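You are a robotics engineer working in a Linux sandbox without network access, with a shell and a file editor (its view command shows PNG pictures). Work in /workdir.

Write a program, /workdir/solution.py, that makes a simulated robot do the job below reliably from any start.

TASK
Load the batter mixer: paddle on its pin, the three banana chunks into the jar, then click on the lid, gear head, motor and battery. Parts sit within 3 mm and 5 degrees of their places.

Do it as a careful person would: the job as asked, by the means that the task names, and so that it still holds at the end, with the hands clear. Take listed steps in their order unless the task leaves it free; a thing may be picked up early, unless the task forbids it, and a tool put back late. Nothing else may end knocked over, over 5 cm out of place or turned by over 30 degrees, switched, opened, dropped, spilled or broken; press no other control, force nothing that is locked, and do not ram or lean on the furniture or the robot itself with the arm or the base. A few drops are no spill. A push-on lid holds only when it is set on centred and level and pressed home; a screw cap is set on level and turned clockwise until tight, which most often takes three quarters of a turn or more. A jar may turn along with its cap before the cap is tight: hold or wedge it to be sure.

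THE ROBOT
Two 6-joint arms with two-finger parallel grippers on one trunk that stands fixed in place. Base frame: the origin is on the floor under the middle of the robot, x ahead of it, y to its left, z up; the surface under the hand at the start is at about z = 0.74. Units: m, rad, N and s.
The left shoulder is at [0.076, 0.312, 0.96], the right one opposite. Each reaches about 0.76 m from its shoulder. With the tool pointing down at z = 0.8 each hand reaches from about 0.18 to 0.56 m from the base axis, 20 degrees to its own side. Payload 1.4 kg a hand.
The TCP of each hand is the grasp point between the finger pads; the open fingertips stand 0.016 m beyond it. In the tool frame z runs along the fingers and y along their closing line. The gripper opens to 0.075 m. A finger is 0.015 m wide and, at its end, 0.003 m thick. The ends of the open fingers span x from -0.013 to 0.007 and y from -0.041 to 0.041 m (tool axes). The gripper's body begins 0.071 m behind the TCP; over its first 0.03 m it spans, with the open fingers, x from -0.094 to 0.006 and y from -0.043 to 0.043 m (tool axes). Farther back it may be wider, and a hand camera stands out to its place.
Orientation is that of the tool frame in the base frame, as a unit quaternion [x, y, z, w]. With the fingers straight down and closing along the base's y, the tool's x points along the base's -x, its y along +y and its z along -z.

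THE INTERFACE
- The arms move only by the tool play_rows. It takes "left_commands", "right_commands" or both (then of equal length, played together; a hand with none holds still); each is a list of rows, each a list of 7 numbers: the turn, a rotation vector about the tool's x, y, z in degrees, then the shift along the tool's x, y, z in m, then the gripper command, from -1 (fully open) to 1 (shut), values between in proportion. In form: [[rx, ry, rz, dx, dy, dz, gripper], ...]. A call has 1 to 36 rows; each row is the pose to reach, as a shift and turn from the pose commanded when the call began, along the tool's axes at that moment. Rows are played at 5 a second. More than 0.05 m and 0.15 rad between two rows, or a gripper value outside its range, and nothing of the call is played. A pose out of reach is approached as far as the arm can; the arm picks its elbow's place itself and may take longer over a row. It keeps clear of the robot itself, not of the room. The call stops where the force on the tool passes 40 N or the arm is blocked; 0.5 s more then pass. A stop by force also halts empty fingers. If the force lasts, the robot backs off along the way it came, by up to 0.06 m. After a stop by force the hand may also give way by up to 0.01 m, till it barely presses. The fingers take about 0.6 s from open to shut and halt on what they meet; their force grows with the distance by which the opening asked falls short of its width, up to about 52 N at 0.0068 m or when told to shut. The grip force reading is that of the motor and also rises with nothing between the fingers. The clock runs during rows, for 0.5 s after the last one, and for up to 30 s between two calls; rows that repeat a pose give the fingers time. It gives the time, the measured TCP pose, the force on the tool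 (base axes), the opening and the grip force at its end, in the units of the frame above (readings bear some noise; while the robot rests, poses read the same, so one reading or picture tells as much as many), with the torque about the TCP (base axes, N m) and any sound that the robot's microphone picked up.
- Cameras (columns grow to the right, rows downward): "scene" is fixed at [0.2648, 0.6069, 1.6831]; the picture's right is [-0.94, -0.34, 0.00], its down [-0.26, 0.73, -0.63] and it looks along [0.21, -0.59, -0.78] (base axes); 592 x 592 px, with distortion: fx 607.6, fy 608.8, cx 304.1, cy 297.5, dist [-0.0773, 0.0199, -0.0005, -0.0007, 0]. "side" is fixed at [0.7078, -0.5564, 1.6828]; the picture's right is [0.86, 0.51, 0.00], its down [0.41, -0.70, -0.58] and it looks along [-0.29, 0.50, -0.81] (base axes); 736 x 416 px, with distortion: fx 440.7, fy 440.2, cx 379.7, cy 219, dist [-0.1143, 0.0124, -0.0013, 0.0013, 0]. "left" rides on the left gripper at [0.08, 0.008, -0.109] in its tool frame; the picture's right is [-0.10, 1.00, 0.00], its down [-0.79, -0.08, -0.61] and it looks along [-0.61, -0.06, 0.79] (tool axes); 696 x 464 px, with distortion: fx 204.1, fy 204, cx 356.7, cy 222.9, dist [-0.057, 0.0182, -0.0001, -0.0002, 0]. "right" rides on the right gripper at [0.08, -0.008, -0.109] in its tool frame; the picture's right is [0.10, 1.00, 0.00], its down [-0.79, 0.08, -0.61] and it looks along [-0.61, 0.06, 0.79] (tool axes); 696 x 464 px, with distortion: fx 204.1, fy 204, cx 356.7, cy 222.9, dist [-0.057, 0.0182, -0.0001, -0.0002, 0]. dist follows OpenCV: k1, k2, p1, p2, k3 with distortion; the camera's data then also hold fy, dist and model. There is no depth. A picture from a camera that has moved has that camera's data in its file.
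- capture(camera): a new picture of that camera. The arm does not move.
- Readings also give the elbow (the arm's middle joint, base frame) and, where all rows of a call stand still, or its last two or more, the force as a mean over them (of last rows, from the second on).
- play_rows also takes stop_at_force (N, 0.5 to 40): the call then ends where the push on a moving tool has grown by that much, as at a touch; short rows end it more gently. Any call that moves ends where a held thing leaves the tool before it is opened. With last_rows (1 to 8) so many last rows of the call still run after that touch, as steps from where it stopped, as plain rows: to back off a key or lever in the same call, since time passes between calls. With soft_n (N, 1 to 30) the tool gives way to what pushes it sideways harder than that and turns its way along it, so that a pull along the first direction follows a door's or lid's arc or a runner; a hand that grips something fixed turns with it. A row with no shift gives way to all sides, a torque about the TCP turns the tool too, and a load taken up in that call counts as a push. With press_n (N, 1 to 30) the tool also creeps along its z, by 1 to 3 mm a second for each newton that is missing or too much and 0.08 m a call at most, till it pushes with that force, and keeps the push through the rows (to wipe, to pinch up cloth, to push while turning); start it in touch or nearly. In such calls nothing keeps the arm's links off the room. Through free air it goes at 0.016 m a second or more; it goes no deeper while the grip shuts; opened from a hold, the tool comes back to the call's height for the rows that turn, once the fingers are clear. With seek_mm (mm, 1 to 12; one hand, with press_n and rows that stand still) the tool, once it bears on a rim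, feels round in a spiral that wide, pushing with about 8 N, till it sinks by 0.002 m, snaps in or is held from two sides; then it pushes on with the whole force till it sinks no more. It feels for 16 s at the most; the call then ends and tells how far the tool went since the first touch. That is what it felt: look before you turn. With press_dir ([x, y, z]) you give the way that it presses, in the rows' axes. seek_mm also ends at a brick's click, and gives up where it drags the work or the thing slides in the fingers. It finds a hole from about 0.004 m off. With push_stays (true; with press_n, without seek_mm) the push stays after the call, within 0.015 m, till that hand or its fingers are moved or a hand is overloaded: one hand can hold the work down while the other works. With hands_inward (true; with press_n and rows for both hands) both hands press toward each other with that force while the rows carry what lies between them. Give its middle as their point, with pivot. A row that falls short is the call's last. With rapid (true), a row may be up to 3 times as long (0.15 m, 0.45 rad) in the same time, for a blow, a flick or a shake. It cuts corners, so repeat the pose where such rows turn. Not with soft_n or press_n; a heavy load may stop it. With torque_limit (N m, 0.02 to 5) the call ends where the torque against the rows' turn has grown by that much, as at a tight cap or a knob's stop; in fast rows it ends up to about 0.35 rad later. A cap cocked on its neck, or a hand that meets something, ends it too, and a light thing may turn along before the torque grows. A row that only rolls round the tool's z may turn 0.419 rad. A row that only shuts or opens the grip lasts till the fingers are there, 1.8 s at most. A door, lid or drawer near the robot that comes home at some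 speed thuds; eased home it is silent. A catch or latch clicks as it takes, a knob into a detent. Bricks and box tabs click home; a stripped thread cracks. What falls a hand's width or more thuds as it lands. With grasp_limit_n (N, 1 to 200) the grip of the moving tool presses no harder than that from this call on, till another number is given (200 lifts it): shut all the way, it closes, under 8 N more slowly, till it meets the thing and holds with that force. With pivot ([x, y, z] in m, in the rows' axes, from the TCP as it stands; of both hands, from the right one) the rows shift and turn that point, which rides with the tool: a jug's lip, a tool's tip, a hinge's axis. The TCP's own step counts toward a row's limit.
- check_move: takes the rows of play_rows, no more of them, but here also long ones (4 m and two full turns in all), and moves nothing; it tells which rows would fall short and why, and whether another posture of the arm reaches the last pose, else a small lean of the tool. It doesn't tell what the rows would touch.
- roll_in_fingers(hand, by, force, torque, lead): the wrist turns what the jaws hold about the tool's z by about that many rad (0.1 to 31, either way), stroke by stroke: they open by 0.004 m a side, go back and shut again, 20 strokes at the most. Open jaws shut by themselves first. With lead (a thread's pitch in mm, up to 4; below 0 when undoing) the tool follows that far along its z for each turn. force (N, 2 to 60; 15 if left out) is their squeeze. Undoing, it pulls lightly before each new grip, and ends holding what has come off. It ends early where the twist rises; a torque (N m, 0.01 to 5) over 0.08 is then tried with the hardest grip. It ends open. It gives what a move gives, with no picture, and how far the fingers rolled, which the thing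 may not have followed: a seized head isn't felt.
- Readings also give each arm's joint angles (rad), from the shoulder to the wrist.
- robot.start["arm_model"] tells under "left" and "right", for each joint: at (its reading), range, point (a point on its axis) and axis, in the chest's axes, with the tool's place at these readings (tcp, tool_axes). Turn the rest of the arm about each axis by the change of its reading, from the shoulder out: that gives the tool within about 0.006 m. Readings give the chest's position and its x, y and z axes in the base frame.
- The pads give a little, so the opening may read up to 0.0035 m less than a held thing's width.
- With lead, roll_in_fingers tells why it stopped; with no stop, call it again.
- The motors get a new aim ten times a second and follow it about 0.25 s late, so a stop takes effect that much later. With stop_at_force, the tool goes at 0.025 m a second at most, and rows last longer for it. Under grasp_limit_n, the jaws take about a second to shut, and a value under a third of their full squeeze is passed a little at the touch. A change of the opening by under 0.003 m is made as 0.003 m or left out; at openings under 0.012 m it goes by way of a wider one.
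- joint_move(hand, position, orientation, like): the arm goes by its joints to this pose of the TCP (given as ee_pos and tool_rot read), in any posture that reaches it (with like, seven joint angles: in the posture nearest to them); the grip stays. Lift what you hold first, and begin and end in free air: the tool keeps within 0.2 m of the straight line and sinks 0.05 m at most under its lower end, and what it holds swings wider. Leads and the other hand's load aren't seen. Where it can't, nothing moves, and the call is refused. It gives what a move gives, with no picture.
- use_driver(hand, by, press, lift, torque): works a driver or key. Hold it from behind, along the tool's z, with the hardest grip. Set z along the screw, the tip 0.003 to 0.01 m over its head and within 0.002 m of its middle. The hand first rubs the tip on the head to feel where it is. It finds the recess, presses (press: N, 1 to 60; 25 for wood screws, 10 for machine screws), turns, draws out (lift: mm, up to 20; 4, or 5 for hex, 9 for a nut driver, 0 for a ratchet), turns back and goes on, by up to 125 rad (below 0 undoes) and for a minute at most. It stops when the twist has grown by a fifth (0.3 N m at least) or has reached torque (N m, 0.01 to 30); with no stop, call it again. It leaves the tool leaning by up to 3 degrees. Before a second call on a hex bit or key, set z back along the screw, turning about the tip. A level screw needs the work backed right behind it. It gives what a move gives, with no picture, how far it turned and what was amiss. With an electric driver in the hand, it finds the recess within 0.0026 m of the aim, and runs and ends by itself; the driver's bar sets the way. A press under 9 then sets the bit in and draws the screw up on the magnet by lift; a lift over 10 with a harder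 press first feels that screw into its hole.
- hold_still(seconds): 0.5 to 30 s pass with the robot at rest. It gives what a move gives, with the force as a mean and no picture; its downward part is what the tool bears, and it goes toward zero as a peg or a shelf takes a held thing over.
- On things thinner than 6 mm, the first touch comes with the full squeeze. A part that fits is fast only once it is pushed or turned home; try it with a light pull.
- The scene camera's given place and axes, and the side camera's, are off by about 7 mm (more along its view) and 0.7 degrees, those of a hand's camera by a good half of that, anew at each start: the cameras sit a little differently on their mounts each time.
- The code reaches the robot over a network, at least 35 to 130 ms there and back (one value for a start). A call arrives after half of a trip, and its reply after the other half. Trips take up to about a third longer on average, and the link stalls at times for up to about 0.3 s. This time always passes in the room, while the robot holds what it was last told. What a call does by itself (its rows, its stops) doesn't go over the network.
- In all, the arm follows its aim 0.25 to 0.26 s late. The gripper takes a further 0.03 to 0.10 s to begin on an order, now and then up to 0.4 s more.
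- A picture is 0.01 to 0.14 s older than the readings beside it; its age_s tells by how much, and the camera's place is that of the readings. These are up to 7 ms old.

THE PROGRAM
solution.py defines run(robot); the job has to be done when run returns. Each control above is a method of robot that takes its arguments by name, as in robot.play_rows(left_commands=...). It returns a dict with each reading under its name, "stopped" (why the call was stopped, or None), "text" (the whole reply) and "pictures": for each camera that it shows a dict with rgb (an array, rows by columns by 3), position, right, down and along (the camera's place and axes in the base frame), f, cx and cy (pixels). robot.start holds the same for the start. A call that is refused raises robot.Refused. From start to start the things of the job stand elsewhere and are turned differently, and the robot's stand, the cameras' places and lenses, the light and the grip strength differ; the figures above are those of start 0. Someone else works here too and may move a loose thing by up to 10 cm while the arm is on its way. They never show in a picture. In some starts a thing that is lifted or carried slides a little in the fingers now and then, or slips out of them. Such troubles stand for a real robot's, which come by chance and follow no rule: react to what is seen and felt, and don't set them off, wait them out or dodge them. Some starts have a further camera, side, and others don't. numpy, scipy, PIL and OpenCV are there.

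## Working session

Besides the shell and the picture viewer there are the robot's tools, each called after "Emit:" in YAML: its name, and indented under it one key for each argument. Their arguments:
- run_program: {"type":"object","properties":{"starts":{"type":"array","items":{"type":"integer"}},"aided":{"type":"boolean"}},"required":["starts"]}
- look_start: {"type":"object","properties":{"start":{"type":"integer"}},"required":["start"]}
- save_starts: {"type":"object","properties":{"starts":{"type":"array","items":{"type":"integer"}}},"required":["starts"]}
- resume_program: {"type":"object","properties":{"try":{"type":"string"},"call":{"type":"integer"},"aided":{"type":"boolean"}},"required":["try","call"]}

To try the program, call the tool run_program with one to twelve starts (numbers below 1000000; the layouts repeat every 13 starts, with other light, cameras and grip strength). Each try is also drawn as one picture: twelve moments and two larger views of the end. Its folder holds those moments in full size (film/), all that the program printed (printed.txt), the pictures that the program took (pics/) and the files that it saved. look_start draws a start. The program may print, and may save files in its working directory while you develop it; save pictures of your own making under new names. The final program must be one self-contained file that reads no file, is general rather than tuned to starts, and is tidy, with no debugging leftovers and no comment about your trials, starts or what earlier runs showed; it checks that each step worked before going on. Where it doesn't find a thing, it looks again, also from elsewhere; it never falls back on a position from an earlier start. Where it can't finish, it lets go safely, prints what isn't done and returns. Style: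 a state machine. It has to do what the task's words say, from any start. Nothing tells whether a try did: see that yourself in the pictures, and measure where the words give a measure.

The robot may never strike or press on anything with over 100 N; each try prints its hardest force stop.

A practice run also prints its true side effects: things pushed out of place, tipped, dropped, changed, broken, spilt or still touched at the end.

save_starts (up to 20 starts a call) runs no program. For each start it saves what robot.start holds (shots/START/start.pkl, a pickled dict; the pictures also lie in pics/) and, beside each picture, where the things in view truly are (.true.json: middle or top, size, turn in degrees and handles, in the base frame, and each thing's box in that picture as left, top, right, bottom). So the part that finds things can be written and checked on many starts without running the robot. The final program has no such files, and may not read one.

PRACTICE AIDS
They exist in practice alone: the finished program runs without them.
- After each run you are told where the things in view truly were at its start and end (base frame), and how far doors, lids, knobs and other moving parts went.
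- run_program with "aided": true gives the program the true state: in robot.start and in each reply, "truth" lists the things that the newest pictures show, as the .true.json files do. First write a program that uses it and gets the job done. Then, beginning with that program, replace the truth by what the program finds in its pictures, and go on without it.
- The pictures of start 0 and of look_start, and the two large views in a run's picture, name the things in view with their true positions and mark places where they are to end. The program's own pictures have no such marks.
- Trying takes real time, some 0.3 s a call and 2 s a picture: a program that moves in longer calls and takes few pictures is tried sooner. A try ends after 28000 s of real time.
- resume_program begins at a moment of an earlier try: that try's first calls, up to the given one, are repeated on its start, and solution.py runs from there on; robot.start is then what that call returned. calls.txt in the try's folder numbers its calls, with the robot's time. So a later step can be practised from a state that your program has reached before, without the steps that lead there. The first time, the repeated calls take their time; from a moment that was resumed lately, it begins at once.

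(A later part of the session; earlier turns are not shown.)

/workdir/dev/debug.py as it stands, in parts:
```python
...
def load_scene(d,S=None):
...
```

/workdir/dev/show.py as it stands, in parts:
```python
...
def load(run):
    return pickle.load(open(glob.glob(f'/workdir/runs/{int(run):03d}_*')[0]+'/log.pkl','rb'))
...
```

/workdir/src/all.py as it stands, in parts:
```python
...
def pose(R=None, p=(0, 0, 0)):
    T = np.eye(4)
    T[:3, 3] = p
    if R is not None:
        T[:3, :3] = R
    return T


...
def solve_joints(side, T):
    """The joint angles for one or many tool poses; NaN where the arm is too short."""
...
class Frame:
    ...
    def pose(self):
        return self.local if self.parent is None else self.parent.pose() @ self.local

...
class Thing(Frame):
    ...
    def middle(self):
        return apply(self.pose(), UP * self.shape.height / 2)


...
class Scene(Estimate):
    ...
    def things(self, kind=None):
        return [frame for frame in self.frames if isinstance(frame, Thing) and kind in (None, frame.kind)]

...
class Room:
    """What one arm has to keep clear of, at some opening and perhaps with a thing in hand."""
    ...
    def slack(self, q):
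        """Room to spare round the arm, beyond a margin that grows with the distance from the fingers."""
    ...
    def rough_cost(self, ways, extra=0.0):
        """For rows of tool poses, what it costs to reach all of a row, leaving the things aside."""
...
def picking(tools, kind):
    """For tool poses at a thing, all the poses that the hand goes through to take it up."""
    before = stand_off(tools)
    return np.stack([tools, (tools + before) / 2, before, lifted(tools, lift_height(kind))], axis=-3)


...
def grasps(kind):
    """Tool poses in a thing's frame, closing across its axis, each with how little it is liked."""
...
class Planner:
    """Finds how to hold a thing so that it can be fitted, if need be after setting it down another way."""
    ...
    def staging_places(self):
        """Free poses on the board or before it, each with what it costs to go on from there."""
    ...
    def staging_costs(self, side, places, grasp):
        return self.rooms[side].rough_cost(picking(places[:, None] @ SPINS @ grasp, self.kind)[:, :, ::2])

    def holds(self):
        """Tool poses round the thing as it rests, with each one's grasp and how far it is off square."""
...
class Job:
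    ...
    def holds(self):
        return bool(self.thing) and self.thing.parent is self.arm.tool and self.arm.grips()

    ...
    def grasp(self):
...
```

```bash
cd /workdir; cat src/p2_shapes.py
```

```text
# ---------------------------------------------------------------- shapes

ANY, TEAL, ORANGE, DARK, WHITE, BANANA, BLUE = range(7)


class Outline:
    """Points on a shape's edges, their direction, the way into the shape, and the paint on that side."""

    def __init__(self, points, tangents, inwards, paints):
        self.points, self.tangents, self.inwards, self.paints = points, tangents, inwards, paints


class Turned:
    """A body of revolution, from rows of (radius mm, height mm, paint of the next face, marks).

    The rows run from the middle of the underside outward, up and back in.
    Marks: "+" the crease shows, "o" the circle always shows (glass), "-" the circle is of no use,
    "x" the next face's flanks are of no use.
    """

    CELL, BORDER = 0.25 * MM, 240

    def __init__(self, rows, opaque=None, bulk=None):
        self.profile = np.array([row[:2] for row in rows], float) * MM
        self.paints = [row[2] for row in rows]
        self.marks = [row[3] if len(row) > 3 else "" for row in rows]
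        self.runs = unit(np.diff(self.profile, axis=0))
        self.normals = self.runs[:, ::-1] * [1, -1]
        self.radius, self.height = self.profile.max(axis=0)
        self.core = cv2.erode(self.section(opaque or rows), np.ones((7, 7), np.uint8))
        solid = self.section(bulk or rows)
        self.field = self.CELL * (cv2.distanceTransform(1 - solid, cv2.DIST_L2, 5)
                                  - cv2.distanceTransform(solid, cv2.DIST_L2, 5))
        self.skin = self.dots(np.array([row[:2] for row in bulk or rows]) * MM)

    def section(self, rows):
        corners = np.array([row[:2] for row in rows], float) * MM / self.CELL
        corners = np.vstack([corners, corners[::-1] * [-1, 1]]) + [0, self.BORDER]
        size = np.ceil(corners.max(axis=0)).astype(int) + self.BORDER
        return cv2.fillPoly(np.zeros(size[::-1], np.uint8), [np.round(corners).astype(np.int32)], 1)

    def look_up(self, table, points):
        row = np.clip(points[..., 2] / self.CELL + self.BORDER + 0.5, 0, len(table) - 1)
        column = np.minimum(np.hypot(points[..., 0], points[..., 1]) / self.CELL + 0.5, table.shape[1] - 1)
        return table[row.astype(int), column.astype(int)]

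    def distance(self, points):
        return self.look_up(self.field, points)

    @staticmethod
    def dots(profile):
        """Points all over a profile's surface."""
        rings = np.vstack([np.linspace(a, b, 1 + int(np.linalg.norm(b - a) / 0.012), endpoint=False)
                           for a, b in zip(profile[:-1], profile[1:])] + [profile[-1:]])
        return np.array([(r * np.cos(angle), r * np.sin(angle), z) for r, z in rings
                         for angle in np.linspace(0, 2 * np.pi, int(min(4 + r / MM * 0.7, 24)), endpoint=False)])

    def hides(self, points, eye):
        hidden = np.zeros(len(points), bool)
        low = self.profile[:, 1].min()
        span = np.hypot(self.radius, (self.height - low) / 2)
        length = np.linalg.norm(eye - points, axis=1)
        rays = (eye - points) / length[:, None]
        middle = UP * (self.height + low) / 2 - points
        nearest = np.clip((middle * rays).sum(axis=1), 0, length)
        close = np.linalg.norm(middle - rays * nearest[:, None], axis=1) < span
        steps = np.clip(nearest[close, None] + np.linspace(-span, span, 60), 0, length[close, None])
        hidden[close] = self.look_up(self.core, points[close, None] + steps[..., None] * rays[close, None]).any(axis=1)
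        return hidden

    def outline(self, eye, spacing):
        away, toward = max(np.hypot(eye[0], eye[1]), 1e-6), np.arctan2(eye[1], eye[0])
        pieces = []

        def add(place, angles, tangent, inward, paint):
            table = np.empty((len(angles), 10))
            table[:, :2], table[:, 2], table[:, 3:6], table[:, 6:9], table[:, 9] = place, angles, tangent, inward, paint
            pieces.append(table)

        for i in range(1, len(self.runs)):
            (r, z), marks = self.profile[i], self.marks[i]
            (before, after), paints = self.runs[i - 1:i + 1], self.paints[i - 1:i + 1]
            if "-" not in marks:
                count = max(10, int(2 * np.pi * r / spacing))
                angles = (np.arange(count) + 0.5) * 2 * np.pi / count
                first, second = [n[0] * (away * np.cos(angles) - r) + n[1] * (eye[2] - z) > 0
                                 for n in self.normals[i - 1:i + 1]]
                convex = before[0] * after[1] - before[1] * after[0] > 0.01
                shown = ((first != second) & convex) | (first & second & ("+" in marks or paints[0] != paints[1]))
                shown |= "o" in marks
                later = second & (~first | ((paints[1] or 99) < (paints[0] or 99)))
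                add((r, z), angles[shown & later], (0, 1, 0), (after[0], 0, after[1]), paints[1])
                add((r, z), angles[shown & ~later], (0, 1, 0), (-before[0], 0, -before[1]), paints[0])
            n = self.normals[i]
            if n[0] > 0.3 and "x" not in marks:
                count = int(np.linalg.norm(self.profile[i + 1] - self.profile[i]) / spacing + 0.5)
                places = self.profile[i] + np.outer((np.arange(count) + 0.5) / max(count, 1),
                                                    self.profile[i + 1] - self.profile[i])
                cosine = (places[:, 0] - n[1] / n[0] * (eye[2] - places[:, 1])) / away
                places, cosine = places[abs(cosine) < 0.98], cosine[abs(cosine) < 0.98]
                for sign in (1, -1):
                    add(places, sign * np.arccos(cosine), (after[0], 0, after[1]), (-n[0], 0, -n[1]), paints[1])
        table = np.vstack(pieces)
        c, s = np.cos(table[:, 2] + toward), np.sin(table[:, 2] + toward)

        def swung(v):
            return np.column_stack([v[:, 0] * c - v[:, 1] * s, v[:, 0] * s + v[:, 1] * c, v[:, 2]])

        points = np.column_stack([table[:, 0] * c, table[:, 0] * s, table[:, 1]])
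        return Outline(points, swung(table[:, 3:6]), swung(table[:, 6:9]), table[:, 9].astype(int))


class Joined:
    """Two shapes as one, the second at a place in the frame of the first."""

    def __init__(self, first, second, place):
        self.first, self.second, self.place, self.back = first, second, place, inverse(place)
        self.skin = np.vstack([first.skin, apply(place, second.skin)])
        self.radius, self.height = first.radius, self.skin[:, 2].max()

    def distance(self, points):
        return np.minimum(self.first.distance(points), self.second.distance(apply(self.back, points)))

    def hides(self, points, eye):
        return self.first.hides(points, eye) | self.second.hides(apply(self.back, points), apply(self.back, eye))

    def outline(self, eye, spacing):
        a, b = self.first.outline(eye, spacing), self.second.outline(apply(self.back, eye), spacing)
        R = self.place[:3, :3]
        return Outline(np.vstack([a.points, apply(self.place, b.points)]), np.vstack([a.tangents, b.tangents @ R.T]),
                       np.vstack([a.inwards, b.inwards @ R.T]), np.concatenate([a.paints, b.paints]))


class Wire:
    """A shape known by straight runs of edge: (corner points, way into the shape), all of one paint."""

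    def __init__(self, lines, paint):
        self.lines, self.paint = lines, paint

    def hides(self, points, eye):
        return np.zeros(len(points), bool)

    def outline(self, eye, spacing):
        rows = []
        for corners, inward in self.lines:
            for a, b in zip(corners[:-1], corners[1:]):
                count = max(1, int(np.linalg.norm(b - a) / spacing))
                points = a + np.outer((np.arange(count) + 0.5) / count, b - a)
                rows.append(np.hstack([points, np.tile([*unit(b - a), *inward], (count, 1))]))
        rows = np.vstack(rows)
        return Outline(rows[:, :3], rows[:, 3:6], rows[:, 6:], np.full(len(rows), self.paint))


class Block:
    """A convex solid, from its corners in mm."""

    def __init__(self, corners, grain=10):
        corners = np.array(corners, float) * MM
        hull = ConvexHull(corners)
        self.planes = np.unique(hull.equations.round(7), axis=0)
        sides = {tuple(sorted(pair)) for face in hull.simplices for pair in itertools.combinations(face, 2)}
        points = np.vstack([np.linspace(a, b, 2 + int(np.linalg.norm(a - b) / MM / grain))
                            for a, b in corners[np.array(sorted(sides))]])
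        spread = np.unique(np.round(points / (grain * MM)), axis=0, return_index=True)[1]
        self.corners, self.middle = corners[hull.vertices], corners.mean(axis=0)
        self.points = np.vstack([self.corners, points[spread]])
        self.span = np.linalg.norm(corners - self.middle, axis=1).max()

    def distance(self, points):
        return (points @ self.planes[:, :3].T + self.planes[:, 3]).max(axis=-1)

    def hides(self, points, eye, margin=1.5 * MM):
        start = points @ self.planes[:, :3].T + self.planes[:, 3] - margin
        rate = (eye - points) @ self.planes[:, :3].T
        crossing = -start / np.where(abs(rate) < 1e-9, 1e-9, rate)
        enter = np.where(rate <= -1e-9, crossing, 0).max(axis=1)
        leave = np.where(rate > -1e-9, crossing, 1).min(axis=1)
        return np.maximum(enter, 0) < np.minimum(leave, 1)


def box(xs, ys, zs):
    return list(itertools.product(xs, ys, zs))


OPENING = 0.075
FINGER_BACK = np.array([(-6.3, 0.45, 14.3), (-9.7, 0.35, 10), (-15, 0.4, 4.1), (-20, 0.6, -1.9), (-25, 0.9, -7.5),
                        (-30.3, 1.3, -13.2), (-35.7, 1.75, -18.5), (-40, 1.85, -25)]) * MM
FINGER_FRONT = np.array([(7, 2.4, 15), (7, 4.75, 5.5), (7, 5.9, -0.3), (7, 7.2, -8.3), (7, 8.05, -12.2),
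                         (7, 10.15, -17.3), (7, 14, -26.6), (7, 17.45, -35), (7, 20.55, -42.1), (7, 23.25, -49)]) * MM
FINGER_KNUCKLE = [(7, 0, -12), (7, 8, -12), (-29, 0, -12), (-29, 6, -12)]
FINGER = [box((-6, 7), (0, 2.4), (16,)) + FINGER_KNUCKLE,
          FINGER_KNUCKLE + box((7,), (0, 25), (-52, -70)) + box((-90,), (0, 10), (-56, -70))]
FINGERS = {sign: [Block(np.array(corners) * [1, sign, 1], grain) for corners, grain in zip(FINGER, (6, 14))]
           for sign in (1, -1)}
PALM = Block(box((-94, 6), (-45, 45), (-62, -101)), 20)
CUFF = Block(box((-82, -6), (-36, 36), (-101, -200)), 30)


def camera_mount(side):
    s = -SIDES[side]
    u, _, v = np.linalg.svd(np.array([[-0.0975 * s, 0.9952, 0], [-0.7865, -0.0771 * s, -0.6128],
                                      [-0.61, -0.0598 * s, 0.7902]]).T)
    return pose(u @ v, [0.08, 0.008 * s, -0.109])


def camera_case(side):
    housing = apply(camera_mount(side), np.array(box((-15, 15), (-15, 15), (-26, 2))) * MM) / MM
    return Block(np.vstack([housing, box((0,), (-10, 10), (-125, -150))]), 20)


CAMERA_CASE = {side: camera_case(side) for side in SIDES}


def gripper_blocks(width):
    """The gripper's solids at an opening, each with its place in the tool's frame."""
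    fingers = [(block, pose(p=(0, sign * width / 2, 0))) for sign in FINGERS for block in FINGERS[sign]]
    return fingers + [(PALM, pose()), (CUFF, pose())]


UPPER_LINK = Block(box((-42, 42), (-42, 42), (70, 300)), 60)
FORE_LINK = Block(box((-42, 42), (-38, 38), (-40, 280)), 60)
WRIST_LINK = Block(box((-40, 40), (-38, 38), (-30, 110)), 40)


def arm_blocks(side, q, width):
    """All of an arm's solids, each with its pose."""
    T, points, axes = chain(side, q)
    blocks = [(block, T @ place) for block, place in gripper_blocks(width)] + [(CAMERA_CASE[side], T)]
    for block, a, b in zip((WRIST_LINK, FORE_LINK, UPPER_LINK), points[3:0:-1], points[4:1:-1]):
        blocks.append((block, pose(np.column_stack([np.cross(axes[1], unit(b - a)), axes[1], unit(b - a)]), a)))
    return blocks


def finger_edges(width):
    """The edges of the fingers that the hand's own camera sees against the room."""
    lines = []
    for sign in (1, -1):
        for corners, inward in ((FINGER_BACK, 1), (FINGER_FRONT, -1)):
            lines.append(((corners + [0, width / 2, 0]) * [1, sign, 1], (0, inward * sign, 0)))
        tip = np.array([(7, 0.4, 15.6), (7, 2.2, 15.6)]) * MM
        lines.append(((tip + [0, width / 2, 0]) * [1, sign, 1], (0, 0, -1)))
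    return Wire(lines, ANY)


class Kind:
    """A sort of thing: its shape, the patch of paint that gives it away, and how it is held and fitted.

    patch: (paint, height, inner radius, outer radius); grip: (radius, heights for the pads, the best first);
    seat: the height of its foot over the jar's foot when home; travel: how far it slides in to get there.
    Lengths are in mm, the weight is in N; enough: the share of its edges that has to show for it to count as seen.
    """

    def __init__(self, name, shape, patch, grip=(0,), seat=0, travel=0, weight=0, enough=0.5):
        self.name, self.shape, self.weight, self.enough = name, shape, weight, enough
        self.paint, self.patch = patch[0], np.array(patch[1:]) * MM
        self.grip_radius, self.grip_heights = grip[0] * MM, np.array(grip[1:]) * MM
        self.opening = min(2 * self.grip_radius + 20 * MM, OPENING)
        self.seat, self.travel = seat * MM, travel * MM


JAR = Kind("jar", Turned(
    [(0, 0, ANY), (58.1, 0, DARK), (58.1, 4.2, DARK), (50.1, 7, ANY, "-"), (53.5, 101, ANY, "o"), (51, 101, ANY, "-"),
     (47.6, 24.7, ANY, "o"), (8, 24.7, ANY, "-"), (8, 26.4, ANY, "-"), (2.8, 26.4, ANY, "-"), (2.8, 65.5, ANY, "-"),
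     (0, 66, ANY)],
    opaque=[(0, 0), (58, 0), (58, 4.2), (47.6, 7), (47.6, 24.7), (0, 24.7)],
    bulk=[(0, 0), (58, 0), (58, 5), (51, 7), (54, 101), (50.5, 101), (47.5, 25), (0, 25)]),
    (DARK, 4, 48, 60), (23,), weight=4.6, enough=0.38)
JAR_FILLING = Turned([(0, 0, ANY), (54, 0, ANY), (54, 75, ANY), (0, 75, ANY)])
SAUCER = Kind("saucer", Turned(
    [(0, 0, ANY), (50, 0, BLUE, "-x"), (75, 11, BLUE, "-x"), (75, 11.8, BLUE, "o"), (50, 5, BLUE, "-"), (0, 5, BLUE)],
    opaque=[(0, 0), (50, 0), (50, 4), (0, 4)]), (BLUE, 9, 40, 72), enough=0.4)
PADDLE = Kind("paddle", Joined(
    Turned([(0, 0, ANY), (8, 0, WHITE), (8, 69.5, WHITE), (5, 69.5, ANY, "-"), (5, 88, ANY, "-"), (3, 91.5, ANY),
            (0, 91.5, ANY)]),
    Turned([(0, -40, WHITE), (2.5, -39.2, WHITE), (3.85, -36.5, WHITE, "-"), (3.85, 36.5, WHITE, "-"),
            (2.5, 39.2, WHITE), (0, 40, WHITE)]), pose(ry(np.pi / 2), UP * 4.1 * MM)),
    (WHITE, 38, 0, 9), (8, 60, 64), seat=26.4, travel=39, weight=0.15)
CHUNK = Kind("banana chunk", Turned(
    [(0, 0, BANANA), (14.4, 0, BANANA), (14.4, 26.4, BANANA, "+"), (0, 26.4, BANANA)]), (BANANA, 16, 0, 13),
    (14, 23, 14), weight=0.15)
LID = Kind("lid", Turned(
    [(0, 0, ANY), (49, 0, TEAL, "-x"), (49, 6.7, TEAL, "-"), (56.8, 6.7, TEAL), (56.8, 11, TEAL), (48, 10.3, ANY),
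     (20, 10.1, TEAL), (20, 33.2, TEAL), (6.1, 33.2, ANY, "o"), (6.1, 20, ANY, "-"), (0, 20, ANY)]),
    (TEAL, 10, 46, 58), (20, 30), seat=93, travel=17, weight=0.4)
GEAR = Kind("gear head", Turned(
    [(0, 14.2, ANY), (20.5, 14.2, ANY, "-"), (20.5, 0, DARK, "-"), (25.8, 0, DARK), (25.8, 25.2, DARK),
     (23.5, 31.5, DARK), (11.9, 31.5, ANY), (11.9, 40, ANY), (9.8, 43.5, ANY), (0, 43.5, ANY)]),
    (DARK, 18, 0, 23), (25.8, 21, 24), seat=112, travel=14.2, weight=0.6)
MOTOR = Kind("motor", Turned(
    [(0, 12, ANY), (12.5, 12, ANY, "-"), (12.5, 0, ANY, "+"), (23.4, 0, ANY), (23.4, 23.4, TEAL), (23.4, 55.5, ANY),
     (23.4, 76.8, ANY), (21.3, 77.9, ANY), (14.8, 77.9, DARK), (14.8, 85.8, DARK), (12.1, 87.5, DARK),
     (0, 87.5, DARK)]),
    (TEAL, 39.5, 0, 16), (23.4, 45, 55, 33, 22, 13), seat=143.6, travel=12, weight=1.5, enough=0.45)
BATTERY = Kind("battery", Turned(
    [(0, 10, ANY), (16, 10, ANY, "-"), (16, 0, ORANGE, "+"), (23.45, 0, ORANGE), (23.45, 31.3, ORANGE),
     (22.2, 34, ORANGE), (19.65, 36, ORANGE), (8.1, 36, ANY), (0, 36, ANY)]),
    (ORANGE, 20, 0, 20), (23.45, 21, 26), seat=221.6, travel=9.6, weight=0.8)

PEG = Kind("peg", Turned([(0, 0, ANY), (3, 0, ANY), (3, 30, ANY), (0, 30, ANY)]), (ANY, 0, 0, 0))

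TABLE_TOP, BOARD_TOP = 0.740, 0.754
BOARD_SIZE = np.array([0.12, 0.43])
BOARD = Block(box((-120, 120), (-430, 430), (-14, 0)), 200)
PLINTH = Block(box((-170, 188), (-450, 450), (600, 890)), 500)
```

```bash
cd /workdir; cat dev/mk.sh dev/debug.py dev/faults.py dev/rp.py dev/tb.py; ls runs/038_start260 runs/038_start270
```

```text
#!/bin/bash
# usage: mk.sh [python lines appended]
cd /workdir; cat src/p[0-9]*.py dev/debug.py > solution.py; for a in "$@"; do echo "$a" >> solution.py; done; python3 -m py_compile solution.py


# ======== debug
import pickle, time, os, sys, traceback
np.set_printoptions(precision=1, suppress=True, linewidth=170)
KINDS={k.name:k for k in (JAR,SAUCER,PADDLE,CHUNK,LID,GEAR,MOTOR,BATTERY,PEG)}
TRUE={'mixer jar':JAR,'mixing paddle':PADDLE,'banana chunk':CHUNK,'splash lid':LID,'gear head':GEAR,'motor unit':MOTOR,'battery pack':BATTERY,'banana saucer':SAUCER}
class Dbg: calls=[];n=0;pics=[];job=None;log=None;truth=[];t0=time.time();quiet=0;t=0;state=''
def depth(m): return 1+depth(m.first) if isinstance(m,Joined) else 0
def dump_scene(S):
    return dict(frames=[(type(f).__name__,getattr(f,'side',None) or (f.kind.name if isinstance(f,Thing) else None),S.frames.index(f.parent) if f.parent in S.frames else None,f.local.copy(),getattr(f,'joints',None),{k:v for k,v in vars(f).items() if isinstance(v,(int,float,bool,tuple))}) for f in S.frames],cov=S.covariance.copy(),widths=dict(S.widths),board=S.board,depth=depth(S.mixer))
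def load_scene(d,S=None):
    S=S or Scene(PARKED);del S.frames[4:]
    for i,(tp,name,par,local,joints,more) in enumerate(d['frames']):
        if i>=4: S.frames.append(Thing(KINDS[name],local))
        S.frames[i].local=local;vars(S.frames[i]).update(more)
        if joints is not None: S.frames[i].joints=joints
    for f,e in zip(S.frames,d['frames']): f.parent=None if e[2] is None else S.frames[e[2]]
    S.mixer=JAR.shape
    for k in (PADDLE,LID,GEAR,MOTOR,BATTERY)[:d.get('depth',0)]: S.mixer=Joined(S.mixer,k.shape.first if k is PADDLE else k.shape,pose(p=UP*k.seat))
    if S.one(JAR): S.one(JAR).shape=S.mixer
    S.covariance=d['cov'].copy();S.widths=dict(d['widths']);S.board=d['board'];return S
def L(*a):
    if Dbg.log: print(*a,file=Dbg.log,flush=True)
def wrap(cls,name,after):
    f=getattr(cls,name)
    def g(self,*a,**k):
        r=f(self,*a,**k);after(self,r,*a,**k);return r
    setattr(cls,name,g)
def held_note():
    j=Dbg.job
    if j and j.thing and j.jar and j.thing in j.scene.frames and j.thing.kind is not CHUNK and j.thing.parent is not None:
        o=(inverse(j.seat())@j.thing.pose())[:3,3];t=j.offset()[2]
        if np.hypot(*o[:2])<.03: return f'off {np.array2string(j.jar.pose()[:3,:3]@o*1000,precision=2)} tilt {t/DEG:.1f}'
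    return ''
def close_pics(S):
    for e in Dbg.pics[-4:]: e.setdefault('after',dump_scene(S))
_call=Body.call
def call(self,control,**k):
    close_pics(self.scene) if control!='capture' else 0;Dbg.n+=1;r=_call(self,control,**k);Dbg.t=r['time'];Dbg.last=r;Dbg.calls.append(dict(n=Dbg.n,state=Dbg.state,k=k,r={a:b for a,b in r.items() if a not in('pictures','truth')},q={s:self.scene.tools[s].joints.copy() for s in SIDES},off={s:self.scene.tools[s].local.copy() for s in SIDES},before={s:self.arms[s].aim for s in SIDES},weight={s:self.arms[s].weight for s in SIDES}))
    if control=='capture': return r
    h=k.get('hand') or [s for s in SIDES if s+'_commands' in k][0] if control!='hold_still' else Dbg.job.arm.side
    if control=='hold_still': k['hand']=h;L('   hold_still',r[h+'_grip_force'])
    extra=[l for l in r['text'].split('\n') if not l.startswith(('left_','right_','time','chest','truth','left joints','right joints'))]
    if Dbg.state in VERBOSE or extra: L(f"   #{Dbg.n} {h[0]} n{len(k.get(h+'_commands',()))} F{np.array(r[h+'_force'])} w{r[h+'_grip_width']*1000:.1f} g{r[h+'_grip_force']}",held_note(),' | '.join(extra)[:200])
    return r
Body.call=call
def picture(self,side):
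    Dbg.n+=1;r=self.robot.capture(camera=side);d=r['pictures'][side];Dbg.truth=r.get('truth') or []
    Dbg.pics.append(dict(n=Dbg.n,side=side,state=Dbg.state,pic={k:v for k,v in d.items() if k!='rgb'},png=cv2.imencode('.png',np.asarray(d['rgb']))[1],before=dump_scene(self.scene),truth=Dbg.truth))
    j=Dbg.job;tn=''
    if j.thing and j.thing.kind is not CHUNK:
        a=[t for t in Dbg.truth if TRUE.get(t['name']) is j.thing.kind];b=[t for t in Dbg.truth if t['name']=='mixer jar']
        if a and b and np.linalg.norm(np.array(a[0]['centre'][:2])-b[0]['centre'][:2])<.03: tn=f"TRUE d{(np.array(a[0]['centre'])-b[0]['centre'])[:2]*1000} foot{(a[0]['foot_top_z'][0]-b[0]['foot_top_z'][0])*1000:.0f} tilt{a[0]['tilt']} jar{b[0]['centre']}"
    L(f'  pic{len(Dbg.pics)-1} #{Dbg.n} {side}',tn);return Picture(d,self.scene.cameras[side])
Body.picture=picture
def err(t):
    c=[x for x in Dbg.truth if TRUE.get(x['name']) is t.kind]
    if not c: return ''
    x=min(c,key=lambda x:np.linalg.norm(t.middle()-x['centre']));return f"e{(t.middle()-x['centre'])*1000} tl{angle_between(t.pose()[:3,2],UP)/DEG:.0f}/{x['tilt']}"
def on_fit(self,r,picture,frame,shape,*a,**k):
    Dbg.q=r
    if isinstance(frame,Thing): frame.q=r or 0.0
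wrap(Estimate,'fit',on_fit)
wrap(Scene,'refit',lambda s,r,p,t,*a,**k: r is not None and not Dbg.quiet and (t.parent or t is Dbg.job.thing or t.kind is JAR or not r) and L(f'     {t.kind.name} {"ok" if r else "FAIL"} {Dbg.q:.2f}',err(t) if t.parent is None else '',held_note() if t is Dbg.job.thing else ''))
def on_find(s,r,p,k,*a,**kw):
    L('     find',k.name,r and f'{r.q:.2f} {err(r)}')
wrap(Scene,'find',on_find)
wrap(Scene,'find_board',lambda s,r,p:L('     board',np.round(s.board[:2,3],3).tolist(),round(np.arctan2(s.board[1,0],s.board[0,0])/DEG,1),[(t['centre'],t['yaw']) for t in Dbg.truth if 'board' in t['name']]))
def on_pick(s,r,*a,**k):
    if r: G=r.grasp;L(f'     pick {r.side} c{r.cost:.1f} th{np.arctan2(-G[2,0],-G[2,2])/DEG:.0f} sk{np.arcsin(G[2,1])/DEG:.0f} h{G[2,3]*1000:.0f} staged={r.staged} q{solve_joints(r.side,s.thing.pose()@G)/DEG}')
    else: L('     pick none')
wrap(Planner,'pick',on_pick)
_hold=Job.check_hold
def check_hold(self,*a):
    Dbg.quiet=1;b=self.thing.local;T=None
    try: res=_hold(self,*a)
    finally: Dbg.quiet=0
    t=self.thing;S=self.scene;sv=S.save();q=S.fit(a[0],t,t.shape,S.screens(a[0],t),9);S.restore(sv)
    L(f'     hold q{q:.2f} slid {np.linalg.norm((t.local@inverse(b))[:3,3])*1000:.1f}mm {angle_between(b[:3,2],t.local[:3,2])/DEG:.1f}deg w{self.arm.width*1000:.1f}',held_note());return res
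Job.check_hold=check_hold
wrap(Arm,'pinch',lambda s,r,w:L('     pinch',[(round(c['r'][s.side+'_grip_width']*1000,1),c['r'][s.side+'_grip_force']) for c in Dbg.calls[-18:] if c['state']==Dbg.state and c['r'][s.side+'_grip_width']<.0295]))
_settle=Arm.settle
def settle(self,goal,point,tol):
    n=Dbg.n;_settle(self,goal,point,tol);L(f'     settle {Dbg.n-n} calls',jacobian(self.side,goal,point)[:3]@(goal-self.joints)*1000,'lag',(self.aim-self.tool.joints-self.bend(self.joints,UP*self.weight))/DEG)
Arm.settle=settle
def on_contents(s,r,p):
    if getattr(Dbg,'cont',None) is not None and Dbg.job.thing not in s.scene.frames:
        c=r-Dbg.cont;c=abs(c-np.median(c));L('     contents',[round(float(np.mean(c>t)),3) for t in (.05,.1,.15,.2)],'in view',round(np.mean(r>0),2))
    Dbg.cont=r
wrap(Job,'jar_contents',on_contents)
def state(name):
    f=getattr(Job,name)
    def g(self):
        Dbg.state=name;L(f'== {name} {self.steps[0].name if self.steps else ""} #{Dbg.n} t={Dbg.t:.0f} real={time.time()-Dbg.t0:.0f}')
        if name in SAVE_AT:
            d={k:v for k,v in vars(self).items() if k not in('body','scene','arms','thing','arm','steps','pick','survey','fallen','phantoms','handle')}
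            pickle.dump(dict(n=Dbg.n,state=name,scene=dump_scene(self.scene),vars=d,steps=[k.name for k in self.steps],fallen=[k.name for k in self.fallen],pick=self.pick and tuple(self.pick),handle=self.handle and tuple(self.handle),thing=self.scene.frames.index(self.thing) if self.thing in self.scene.frames else None,arm=self.arm and self.arm.side,arms={s:{k:v for k,v in vars(a).items() if k not in('body','tool')} for s,a in self.arms.items()}),open(f'state{Dbg.n}_{name}.pkl','wb'))
        if STOP(self,name): return None
        try: return f(self)
        except Setback as e: L("  !! ",e);raise
        except Exception: L("  !! EXC",traceback.format_exc());raise
    g.__name__=name;setattr(Job,name,g)
SAVE_AT=('choose','carry','insert','recover','stage');VERBOSE=('insert','press','release','stage','make_room','regrip');RESUME=None;STOP=lambda job,name:False
for n in 'survey choose approach grasp carry stage drop make_room align aim insert press regrip release inspect recover finish give_up'.split(): state(n)
def run(robot):
    Dbg.log=open('log.txt','w');Dbg.pics=[];Dbg.calls=[];Dbg.n=0;Dbg.t0=time.time();job=Dbg.job=Job(robot)
    if RESUME:
        d=pickle.load(open(RESUME,'rb'));load_scene(d['scene'],job.scene);vars(job).update(d['vars']);job.steps=[KINDS[k] for k in d['steps']];Dbg.n=d['n'];job.fallen={KINDS[k] for k in d.get('fallen',())}
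        job.pick=d['pick'] and Pick(*d['pick']);job.handle=d.get('handle') and Pick(*d['handle']);job.thing=d['thing'] and job.scene.frames[d['thing']];job.arm=d['arm'] and job.arms[d['arm']]
        for s,v in d['arms'].items(): vars(job.arms[s]).update(v)
        job.survey=getattr(job,d['state'])
    try: job.run()
    except Exception: L(traceback.format_exc());print(traceback.format_exc()[-500:])
    finally: close_pics(job.scene);pickle.dump(Dbg.calls,open('calls.pkl','wb'));pickle.dump(Dbg.pics,open('pics.pkl','wb'));print('left to do',len(job.steps),'calls',Dbg.n,'real %.0f'%(time.time()-Dbg.t0))

# ======== practice faults
JARS={0:(.564,.035),1:(.54,.006),6:(.528,.062),7:(.546,.055),8:(.497,-.138),9:(.506,-.036),10:(.557,.056),11:(.582,-.118),12:(.54,.091)}
JARS.update({0: (0.564, 0.035), 1: (0.54, 0.006), 2: (0.567, -0.097), 3: (0.505, 0.12), 4: (0.566, -0.007), 5: (0.52, 0.028), 6: (0.528, 0.062), 7: (0.546, 0.055), 8: (0.497, -0.138), 9: (0.506, -0.036), 10: (0.557, 0.056), 11: (0.582, -0.118), 12: (0.54, 0.091)})
PLAN={0:[('slip',PADDLE,6),('weak',LID)],1:[('slip',CHUNK,6),('slip',BATTERY,7)],2:[('slip',LID,6),('weak',GEAR),('slip2',MOTOR,6)],
      3:[('slip',PADDLE,9),('weak',BATTERY)],4:[('slip',CHUNK,10),('slip',LID,10)],5:[('quit',GEAR)],6:[('slip',BATTERY,6)],
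      7:[('slip',CHUNK,8),('slip',GEAR,8)],9:[('slip',LID,8),('weak',MOTOR)],10:[('slip',CHUNK,5),('slip',CHUNK,7)],11:[('slip',PADDLE,5)],12:[('slip',PADDLE,7)]}
class F: todo=[];rows=None
def take(what,kind):
    for f in F.todo:
        if f[0]==what and f[1] is kind: F.todo.remove(f);L('  FAULT',what,kind.name);return f
_carry,_press,_aim,_play,_run=Job.carry,Job.press,Job.aim,Arm.play,run
def carry(self):
    f=take('slip',self.thing.kind) or (not self.pick.staged and take('slip2',self.thing.kind));F.rows=f[2] if f else None
    return _carry(self)
def play(self,aims):
    if F.rows is None or not self.weight: return _play(self,aims)
    n,F.rows,g=F.rows,None,self.grip
    _play(self,list(aims)[:n]);self.set_opening(self.width+12*MM);self.body.call('hold_still',seconds=1);self.grip=g;_play(self,[self.aim]);self.body.forget_aims()
    raise Setback('practice slip')
def press(self):
    global PRESSES
    keep=PRESSES
    if take('weak',self.thing.kind): PRESSES=(2,)
    try: return _press(self)
    finally: PRESSES=keep
def aim(self):
    if take('quit',self.thing.kind): self.setbacks=MOST_SETBACKS;raise Setback('practice quit')
    return _aim(self)
Job.carry,Job.press,Job.aim,Arm.play=carry,press,aim,play
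def run(robot):
    c=[t['centre'] for t in robot.start['truth'] if t['name']=='mixer jar'][0]
    lay=min(JARS,key=lambda l:np.hypot(JARS[l][0]-c[0],JARS[l][1]-c[1]));F.todo=list(PLAN.get(lay,[]));F.rows=None;print('layout',lay,[(f[0],f[1].name) for f in F.todo]);_run(robot)
from lib import *
src=open('/workdir/dev/debug.py').read();exec(src[:src.index('def L(*a)')])
def pics(run):
    P=pickle.load(open(glob.glob(f'/workdir/runs/{run}/pics.pkl')[0],'rb'));cast={}
    for e in P:
        if e['side'] not in cast: cast[e['side']]=get(e,'before')[1].frame.cast
        e['cast']=cast[e['side']]
    return P
def rgb(e): return cv2.imdecode(e['png'],1)
def get(e,when='after'):
    S=load_scene(e.get(when) or e['before']);c=S.cameras[e['side']];c.cast=c.cast or e.get('cast');return S,Picture(dict(e['pic'],rgb=rgb(e)),S.cameras[e['side']])
def drawn(e,sc=1,box=None,when='after',dots=True):
    S,p=get(e,when);tr=[Trace(p,t.shape,t.pose(),S.screens(p,t),4) for t in S.things() if t.kind is not PEG] if dots else []
    im=overlay(rgb(e),tr,sc,box)
    if S.board is not None and box is None:
        u=p.project(apply(inverse(p.frame.pose())@S.board,[(x*.12,y,0) for x in(1,-1) for y in np.linspace(-.43,.43,30)]+[(x,y*.43,0) for y in(1,-1) for x in np.linspace(-.12,.12,12)]))
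        for v in u: cv2.circle(im,tuple((v*sc).astype(int).tolist()),1,(0,0,255),-1)
    return cv2.rotate(im,cv2.ROTATE_180)
if __name__=='__main__':
    a=sys.argv;ims=[];lab=[];sc=float(os.environ.get('SC',1));box=eval(os.environ.get('BOX','None'))
    for spec in a[1:]:
        run,idx=spec.split(':');P=pics(run)
        for i in eval('['+idx+']'): ims.append(drawn(P[i],sc,box,os.environ.get('WHEN','after'),not os.environ.get('RAW')));lab.append(f"{run} {i} {P[i]['state']} {P[i]['side']}")
    sheet(ims,cols=int(os.environ.get('COLS',2)),labels=lab)
from lib import *
LY=pickle.load(open('lays.pkl','rb'));ims=[];lab=[]
for L in range(13):
    s=start(L);b=[t for t in LY[L] if 'board' in t['name']][0];B=pose(rz((b['yaw']+90)*DEG),(*b['centre'][:2],TABLE_TOP))
    g=np.mgrid[0.45:-0.75:-0.004,1.0:-1.0:-0.004].transpose(1,2,0);P=apply(B,np.dstack([g,np.zeros(g.shape[:2])]))
    cam='side' if 'side' in s['pictures'] else 'scene';d=s['pictures'][cam]
    f=Camera(None,pose(np.column_stack([d['right'],d['down'],d['along']]),d['position']));f.cast=(0.01,0.01);p=Picture(d,f)
    u=p.project(apply(inverse(f.pose()),P));im=(p.sample(np.asarray(d['rgb'])[...,:3].copy(),u)*p.contains(u)[...,None]).astype(np.uint8)
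    for y in np.arange(-.9,.91,.1): cv2.line(im,(int((1-y)/.004),105),(int((1-y)/.004),120),(255,0,0),1)
    for x in np.arange(-.7,.41,.1): cv2.line(im,(245,int((.45-x)/.004)),(255,int((.45-x)/.004)),(255,0,0),1)
    ims.append(im);lab.append(f"L{L} {cam} {b['centre'][:2]}")
sheet(ims,cols=3,labels=lab)
runs/038_start260:
calls.pkl
calls.txt
film
film.png
log.txt
pics
pics.pkl
printed.txt
solution.py
state17_carry.pkl
state21_recover.pkl
state26_choose.pkl
state26_recover.pkl
state29_choose.pkl
state29_recover.pkl
state32_choose.pkl
state32_recover.pkl
state37_choose.pkl
state37_recover.pkl
state40_choose.pkl
state40_recover.pkl
state43_choose.pkl
state43_recover.pkl
state46_choose.pkl
state46_recover.pkl
state49_choose.pkl
state6_choose.pkl

runs/038_start270:
calls.pkl
calls.txt
film
film.png
log.txt
pics
pics.pkl
printed.txt
solution.py
state118_carry.pkl
state122_recover.pkl
state133_choose.pkl
state144_carry.pkl
state157_choose.pkl
state176_carry.pkl
state188_choose.pkl
state204_carry.pkl
state20_carry.pkl
state217_choose.pkl
state227_carry.pkl
state257_insert.pkl
state274_choose.pkl
state290_carry.pkl
state334_insert.pkl
state350_choose.pkl
state366_carry.pkl
state399_insert.pkl
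state417_choose.pkl
state423_recover.pkl
state440_choose.pkl
state443_recover.pkl
state466_choose.pkl
state470_recover.pkl
state496_choose.pkl
state501_recover.pkl
state505_choose.pkl
state508_recover.pkl
state50_insert.pkl
state547_choose.pkl
state550_recover.pkl
state591_choose.pkl
state629_recover.pkl
state646_choose.pkl
state649_recover.pkl
state672_choose.pkl
state67_choose.pkl
state6_choose.pkl
state82_carry.pkl
state86_recover.pkl
state97_choose.pkl
```

```bash
cd /workdir; cat runs/038_start260/log.txt | head -120; cat runs/038_start260/printed.txt; cat dev/lib.py | head -60
```

```text
== survey paddle #0 t=0 real=0
  pic0 #5 left 
  pic1 #6 right 
     find jar 0.74 e[ 5.2 -1.5  0.5] tl0/0
     jar ok 0.75 e[ 5.4 -1.5  0.5] tl0/0 
     jar ok 0.68 e[-1.9 -9.5  0.6] tl0/0 
     find saucer 0.64 e[ 5.4 -8.2 -0. ] tl0/0
     board [0.562, 0.0] -0.8 [([0.561, 0.007, 0.762], -90.0)]
     find lid 0.75 e[-4.4 -5.9 -0.9] tl0/0
     find motor 0.81 e[ 4.  -7.8 -2.3] tl90/90
     find battery 0.80 e[-2.  -6.4 -0.2] tl0/0
     find gear head 0.77 e[-9.4 -5.7  1.4] tl3/0
     find paddle 0.85 e[ 7.4 -8.4 -0.6] tl0/0
     find banana chunk 0.72 e[ 7.7 -7.9 -0. ] tl0/0
     find banana chunk 0.68 e[ 9.7 -8.  -0.1] tl0/0
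     find banana chunk 0.70 e[  9.  -10.6   0.3] tl1/0
== choose paddle #6 t=7 real=29
== approach paddle #6 t=7 real=29
     pick left c0.0 th40 sk0 h60 staged=False q[ 12.9  33.6 107.8  -1.6  93.7   4.4]
  pic2 #9 left 
     jar ok 0.73 e[  1.3 -10.    0.3] tl0/0 
     find paddle 0.81 e[ 6.6 -8.2 -0.1] tl0/0
     pick left c0.0 th40 sk0 h60 staged=False q[ 11.2  33.3 108.3  -1.9  86.4  -4.2]
== grasp paddle #9 t=20 real=52
     settle 0 calls [-0.6 -0.5 -1.9] lag [-0.3  1.2 -1.  -0.9 -0.7 -0.7]
  pic3 #11 left 
     paddle ok 0.82 e[ 6.8 -7.8 -0.1] tl0/0 
     settle 2 calls [-0.3  0.7 -0.5] lag [-0.  -0.1 -0.1 -0.6  0.8  0.1]
  pic4 #14 left 
     paddle ok 0.83 e[ 5.8 -7.7 -0.1] tl1/0 
  pic5 #17 left 
     hold q0.84 slid 0.2mm 0.4deg w15.0 
  FAULT slip paddle
== carry paddle #17 t=30 real=71
   #19 l n1 F[-3.6  1.8 -1.9] w27.0 g0.0  heard: thud
   hold_still 0.1
  !!  practice slip
== recover paddle #21 t=37 real=80
  pic6 #25 left 
  pic7 #26 right 
     jar ok 0.75 e[  1.9 -10.4   0.3] tl0/0 
     jar ok 0.66 e[  1.8 -10.4   0.3] tl0/0 
     find paddle 0.74 e[ 5.  -9.6 -0. ] tl90/90
     paddle FAIL 0.48 e[ 4.9 -9.5  0. ] tl90/90 
== choose paddle #26 t=42 real=93
== approach paddle #26 t=42 real=93
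     pick none
  !!  no way to take up the paddle
== recover paddle #26 t=42 real=94
  pic8 #28 left 
  pic9 #29 right 
     jar ok 0.75 e[  2.2 -10.6   0.2] tl0/0 
     jar ok 0.66 e[  2.1 -10.6   0.2] tl0/0 
     find paddle 0.76 e[ 5.3 -9.7 -0.1] tl90/90
     paddle FAIL 0.45 e[ 5.2 -9.7 -0. ] tl90/90 
== choose paddle #29 t=50 real=113
== approach paddle #29 t=50 real=113
     pick none
  !!  no way to take up the paddle
== recover paddle #29 t=50 real=114
  pic10 #31 left 
  pic11 #32 right 
     jar ok 0.75 e[  2.1 -10.6   0.2] tl0/0 
     jar ok 0.67 e[  2.1 -10.6   0.2] tl0/0 
     find paddle 0.71 e[  5.3 -10.   -0.1] tl90/90
     paddle FAIL 0.43 e[  5.4 -10.   -0.1] tl90/90 
== choose paddle #32 t=59 real=129
== approach paddle #32 t=59 real=129
     pick none
  !!  no way to take up the paddle
== recover paddle #32 t=59 real=130
  pic12 #36 left 
  pic13 #37 right 
     jar ok 0.76 e[  2.2 -10.8   0.2] tl0/0 
     jar ok 0.67 e[  2.2 -10.8   0.2] tl0/0 
     find paddle 0.74 e[  5.5 -10.1  -0.1] tl90/90
     paddle FAIL 0.44 e[  5.6 -10.1  -0.2] tl90/90 
== choose paddle #37 t=69 real=148
== approach paddle #37 t=69 real=148
     pick none
  !!  no way to take up the paddle
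== recover paddle #37 t=69 real=149
  pic14 #39 left 
  pic15 #40 right 
     jar ok 0.75 e[  2.2 -10.8   0.3] tl0/0 
     jar ok 0.68 e[  2.2 -10.8   0.3] tl0/0 
     find paddle 0.72 e[  5.1 -10.    0. ] tl90/90
     paddle FAIL 0.49 e[ 5.1 -9.9  0. ] tl90/90 
== choose paddle #40 t=77 real=167
== approach paddle #40 t=77 real=167
     pick none
  !!  no way to take up the paddle
== recover paddle #40 t=77 real=168
  pic16 #42 left 
  pic17 #43 right 
     jar ok 0.77 e[  2.2 -10.9   0.2] tl0/0 
     jar ok 0.66 e[  2.2 -10.9   0.2] tl0/0 
     find paddle 0.73 e[  5.4 -10.   -0.1] tl90/90
     paddle FAIL 0.46 e[  5.3 -10.   -0. ] tl90/90 
== choose paddle #43 t=86 real=185
== approach paddle #43 t=86 real=185
     pick none
  !!  no way to take up the paddle
== recover paddle #43 t=86 real=186
  pic18 #45 left 
  pic19 #46 right 
     jar ok 0.76 e[  2.3 -10.9   0.2] tl0/0 
     jar ok 0.66 e[  2.3 -10.9   0.2] tl0/0 
     find paddle 0.74 e[  5.6 -10.   -0.1] tl90/90
     paddle FAIL 0.44 e[  5.5 -10.   -0.1] tl90/90 
== choose paddle #46 t=95 real=201
== approach paddle #46 t=95 real=201
     pick none
  !!  no way to take up the paddle
== recover paddle #46 t=95 real=202
  pic20 #48 left 
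  pic21 #49 right 
     jar ok 0.73 e[  2.3 -10.9   0.2] tl0/0 
     jar ok 0.64 e[  2.3 -10.9   0.2] tl0/0 
     find paddle 0.73 e[  5.7 -10.2  -0.2] tl90/90
layout 0 [('slip', 'paddle'), ('weak', 'lid')]
Setback: practice slip
Setback: no way to take up the paddle
Setback: no way to take up the paddle
Setback: no way to take up the paddle
Setback: no way to take up the paddle
Setback: no way to take up the paddle
Setback: no way to take up the paddle
Setback: no way to take up the paddle
Setback: no way to take up the paddle
Not done: paddle, banana chunk, banana chunk, banana chunk, lid, gear head, motor, battery
left to do 8 calls 50 real 224
import sys,os,glob,pickle,json,time
import numpy as np
def source(upto=99): return ''.join(open(f).read() for f in sorted(glob.glob(os.environ.get('SRC','/workdir/src')+'/p[0-9]*.py')) if int(os.path.basename(f)[1])<=upto)
exec(compile(source(),'/workdir/src/all.py','exec'))
open('/workdir/src/all.py','w').write(source())
from show import sheet,load,caps
np.set_printoptions(precision=2,suppress=True,linewidth=170)
NAMES={'mixer jar':JAR,'mixing paddle':PADDLE,'banana chunk':CHUNK,'splash lid':LID,'gear head':GEAR,'motor unit':MOTOR,'battery pack':BATTERY,'banana saucer':SAUCER}
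def true_pose(t):
    R=rz(t['yaw']*DEG)@ry(t['tilt']*DEG);p=np.array(t['centre'])-R[:,2]*t['size'][2]/2
    if t['tilt']==0: p[2]=t['foot_top_z'][0]
    return pose(R,p)
def things(i):
    th={}
    for f in glob.glob(f'/workdir/shots/{i}/pics/*.true.json'):
        for t in json.load(open(f))['things']: th[t['name'],tuple(t['centre'])]=t
    return list(th.values())
def start(i): return pickle.load(open(f'/workdir/shots/{i}/start.pkl','rb'))
STARTS=sorted(map(int,os.listdir('/workdir/shots')))
def overlay(rgb,traces,sc=2,box=None):
    x0=y0=0
    if box is not None:
        x0,y0=max(0,int(box[0])),max(0,int(box[1]));rgb=rgb[y0:int(box[3]),x0:int(box[2])]
    im=cv2.resize(np.ascontiguousarray(rgb),None,fx=sc,fy=sc,interpolation=cv2.INTER_CUBIC)
    for t in traces:
        for u in t.pixels: cv2.circle(im,tuple(np.round(((u-[x0,y0]+.5)*sc-.5)*16).astype(int).tolist()),int(8+sc*2),(255,0,0),-1,cv2.LINE_AA,4)
    return im
def layout(L):
    th={}
    for i in STARTS:
        if i%13==L:
            for t in things(i): th.setdefault((t['name'],tuple(np.round(np.array(t['centre'][:2])/.03)) if 'chunk' in t['name'] else 0),(i,t))
    return th
```

View /workdir/runs/038_start260/film.png

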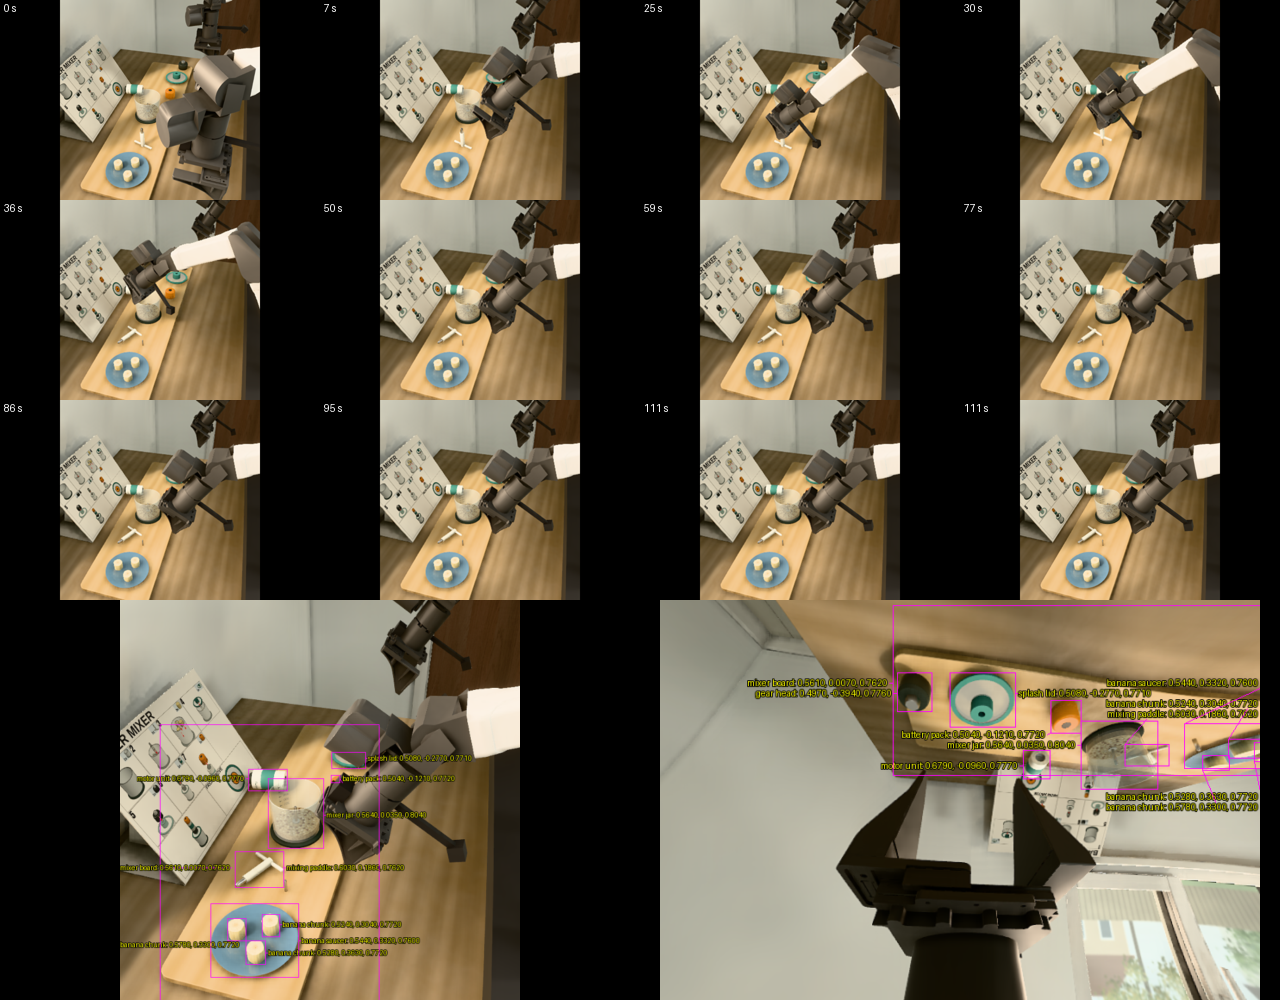

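```bash
cd /workdir/dev; cat > p1x.py <<'E'
from rp import *
d=pickle.load(open('/workdir/runs/038_start260/state26_choose.pkl','rb'));S=load_scene(d['scene'])
t=S.one(PADDLE);print(t.pose(),[ (x.kind.name,x.middle().round(3)) for x in S.things()])
P=Planner(S,t);tools,grasp,skews=P.holds();print(len(tools))
pl,on=P.staging_places();print('places',len(pl),on.min() if len(on) else None)
for side in SIDES:
    room=Room(S,side,PADDLE.opening,others=[PARKED[OTHER[side]]],close=[t])
    ways=picking(tools,PADDLE)
    rough=room.rough_cost(ways)
    ok=np.flatnonzero(np.isfinite(rough));print(side,'rough ok',len(ok))
    out=[]
    for i in ok[np.argsort(rough[ok])][:400]:
        sl=[room.slack(q) for q in solve_joints(side,ways[i])]
        G=P.grasps[grasp[i]]
        sd=(P.staging_costs(side,pl,G).min(axis=1)+on).min()
        out.append((rough[i],min(sl)*1000,np.arctan2(-G[2,0],-G[2,2])/DEG,skews[i],sd,tools[i][2,1],P.fitting[side][grasp[i]]))
    out=np.array(out)
    if len(out): print(out[np.argsort(-out[:,1])][:25])
E
OMP_NUM_THREADS=1 python3 p1x.py
```

```text
[[-0.9  0.   0.5  0.6]
 [ 0.5 -0.   0.9  0.1]
 [ 0.   1.  -0.   0.8]
 [ 0.   0.   0.   1. ]] [('jar', array([0.6, 0. , 0.8])), ('saucer', array([0.6, 0.3, 0.8])), ('lid', array([ 0.5, -0.3,  0.8])), ('motor', array([ 0.7, -0.1,  0.8])), ('battery', array([ 0.5, -0.1,  0.8])), ('gear head', array([ 0.5, -0.4,  0.8])), ('banana chunk', array([0.5, 0.3, 0.8])), ('banana chunk', array([0.5, 0.4, 0.8])), ('banana chunk', array([0.6, 0.3, 0.8])), ('peg', array([0.5, 0.2, 0.8])), ('paddle', array([0.6, 0.2, 0.8]))]
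12054
places 0 None
left rough ok 1017Traceback (most recent call last):
  File "/workdir/dev/p1x.py", line 15, in <module>
    sd=(P.staging_costs(side,pl,G).min(axis=1)+on).min()
    return umr_minimum(a, axis, None, out, keepdims, initial, where)
ValueError: zero-size array to reduction operation minimum which has no identity
```

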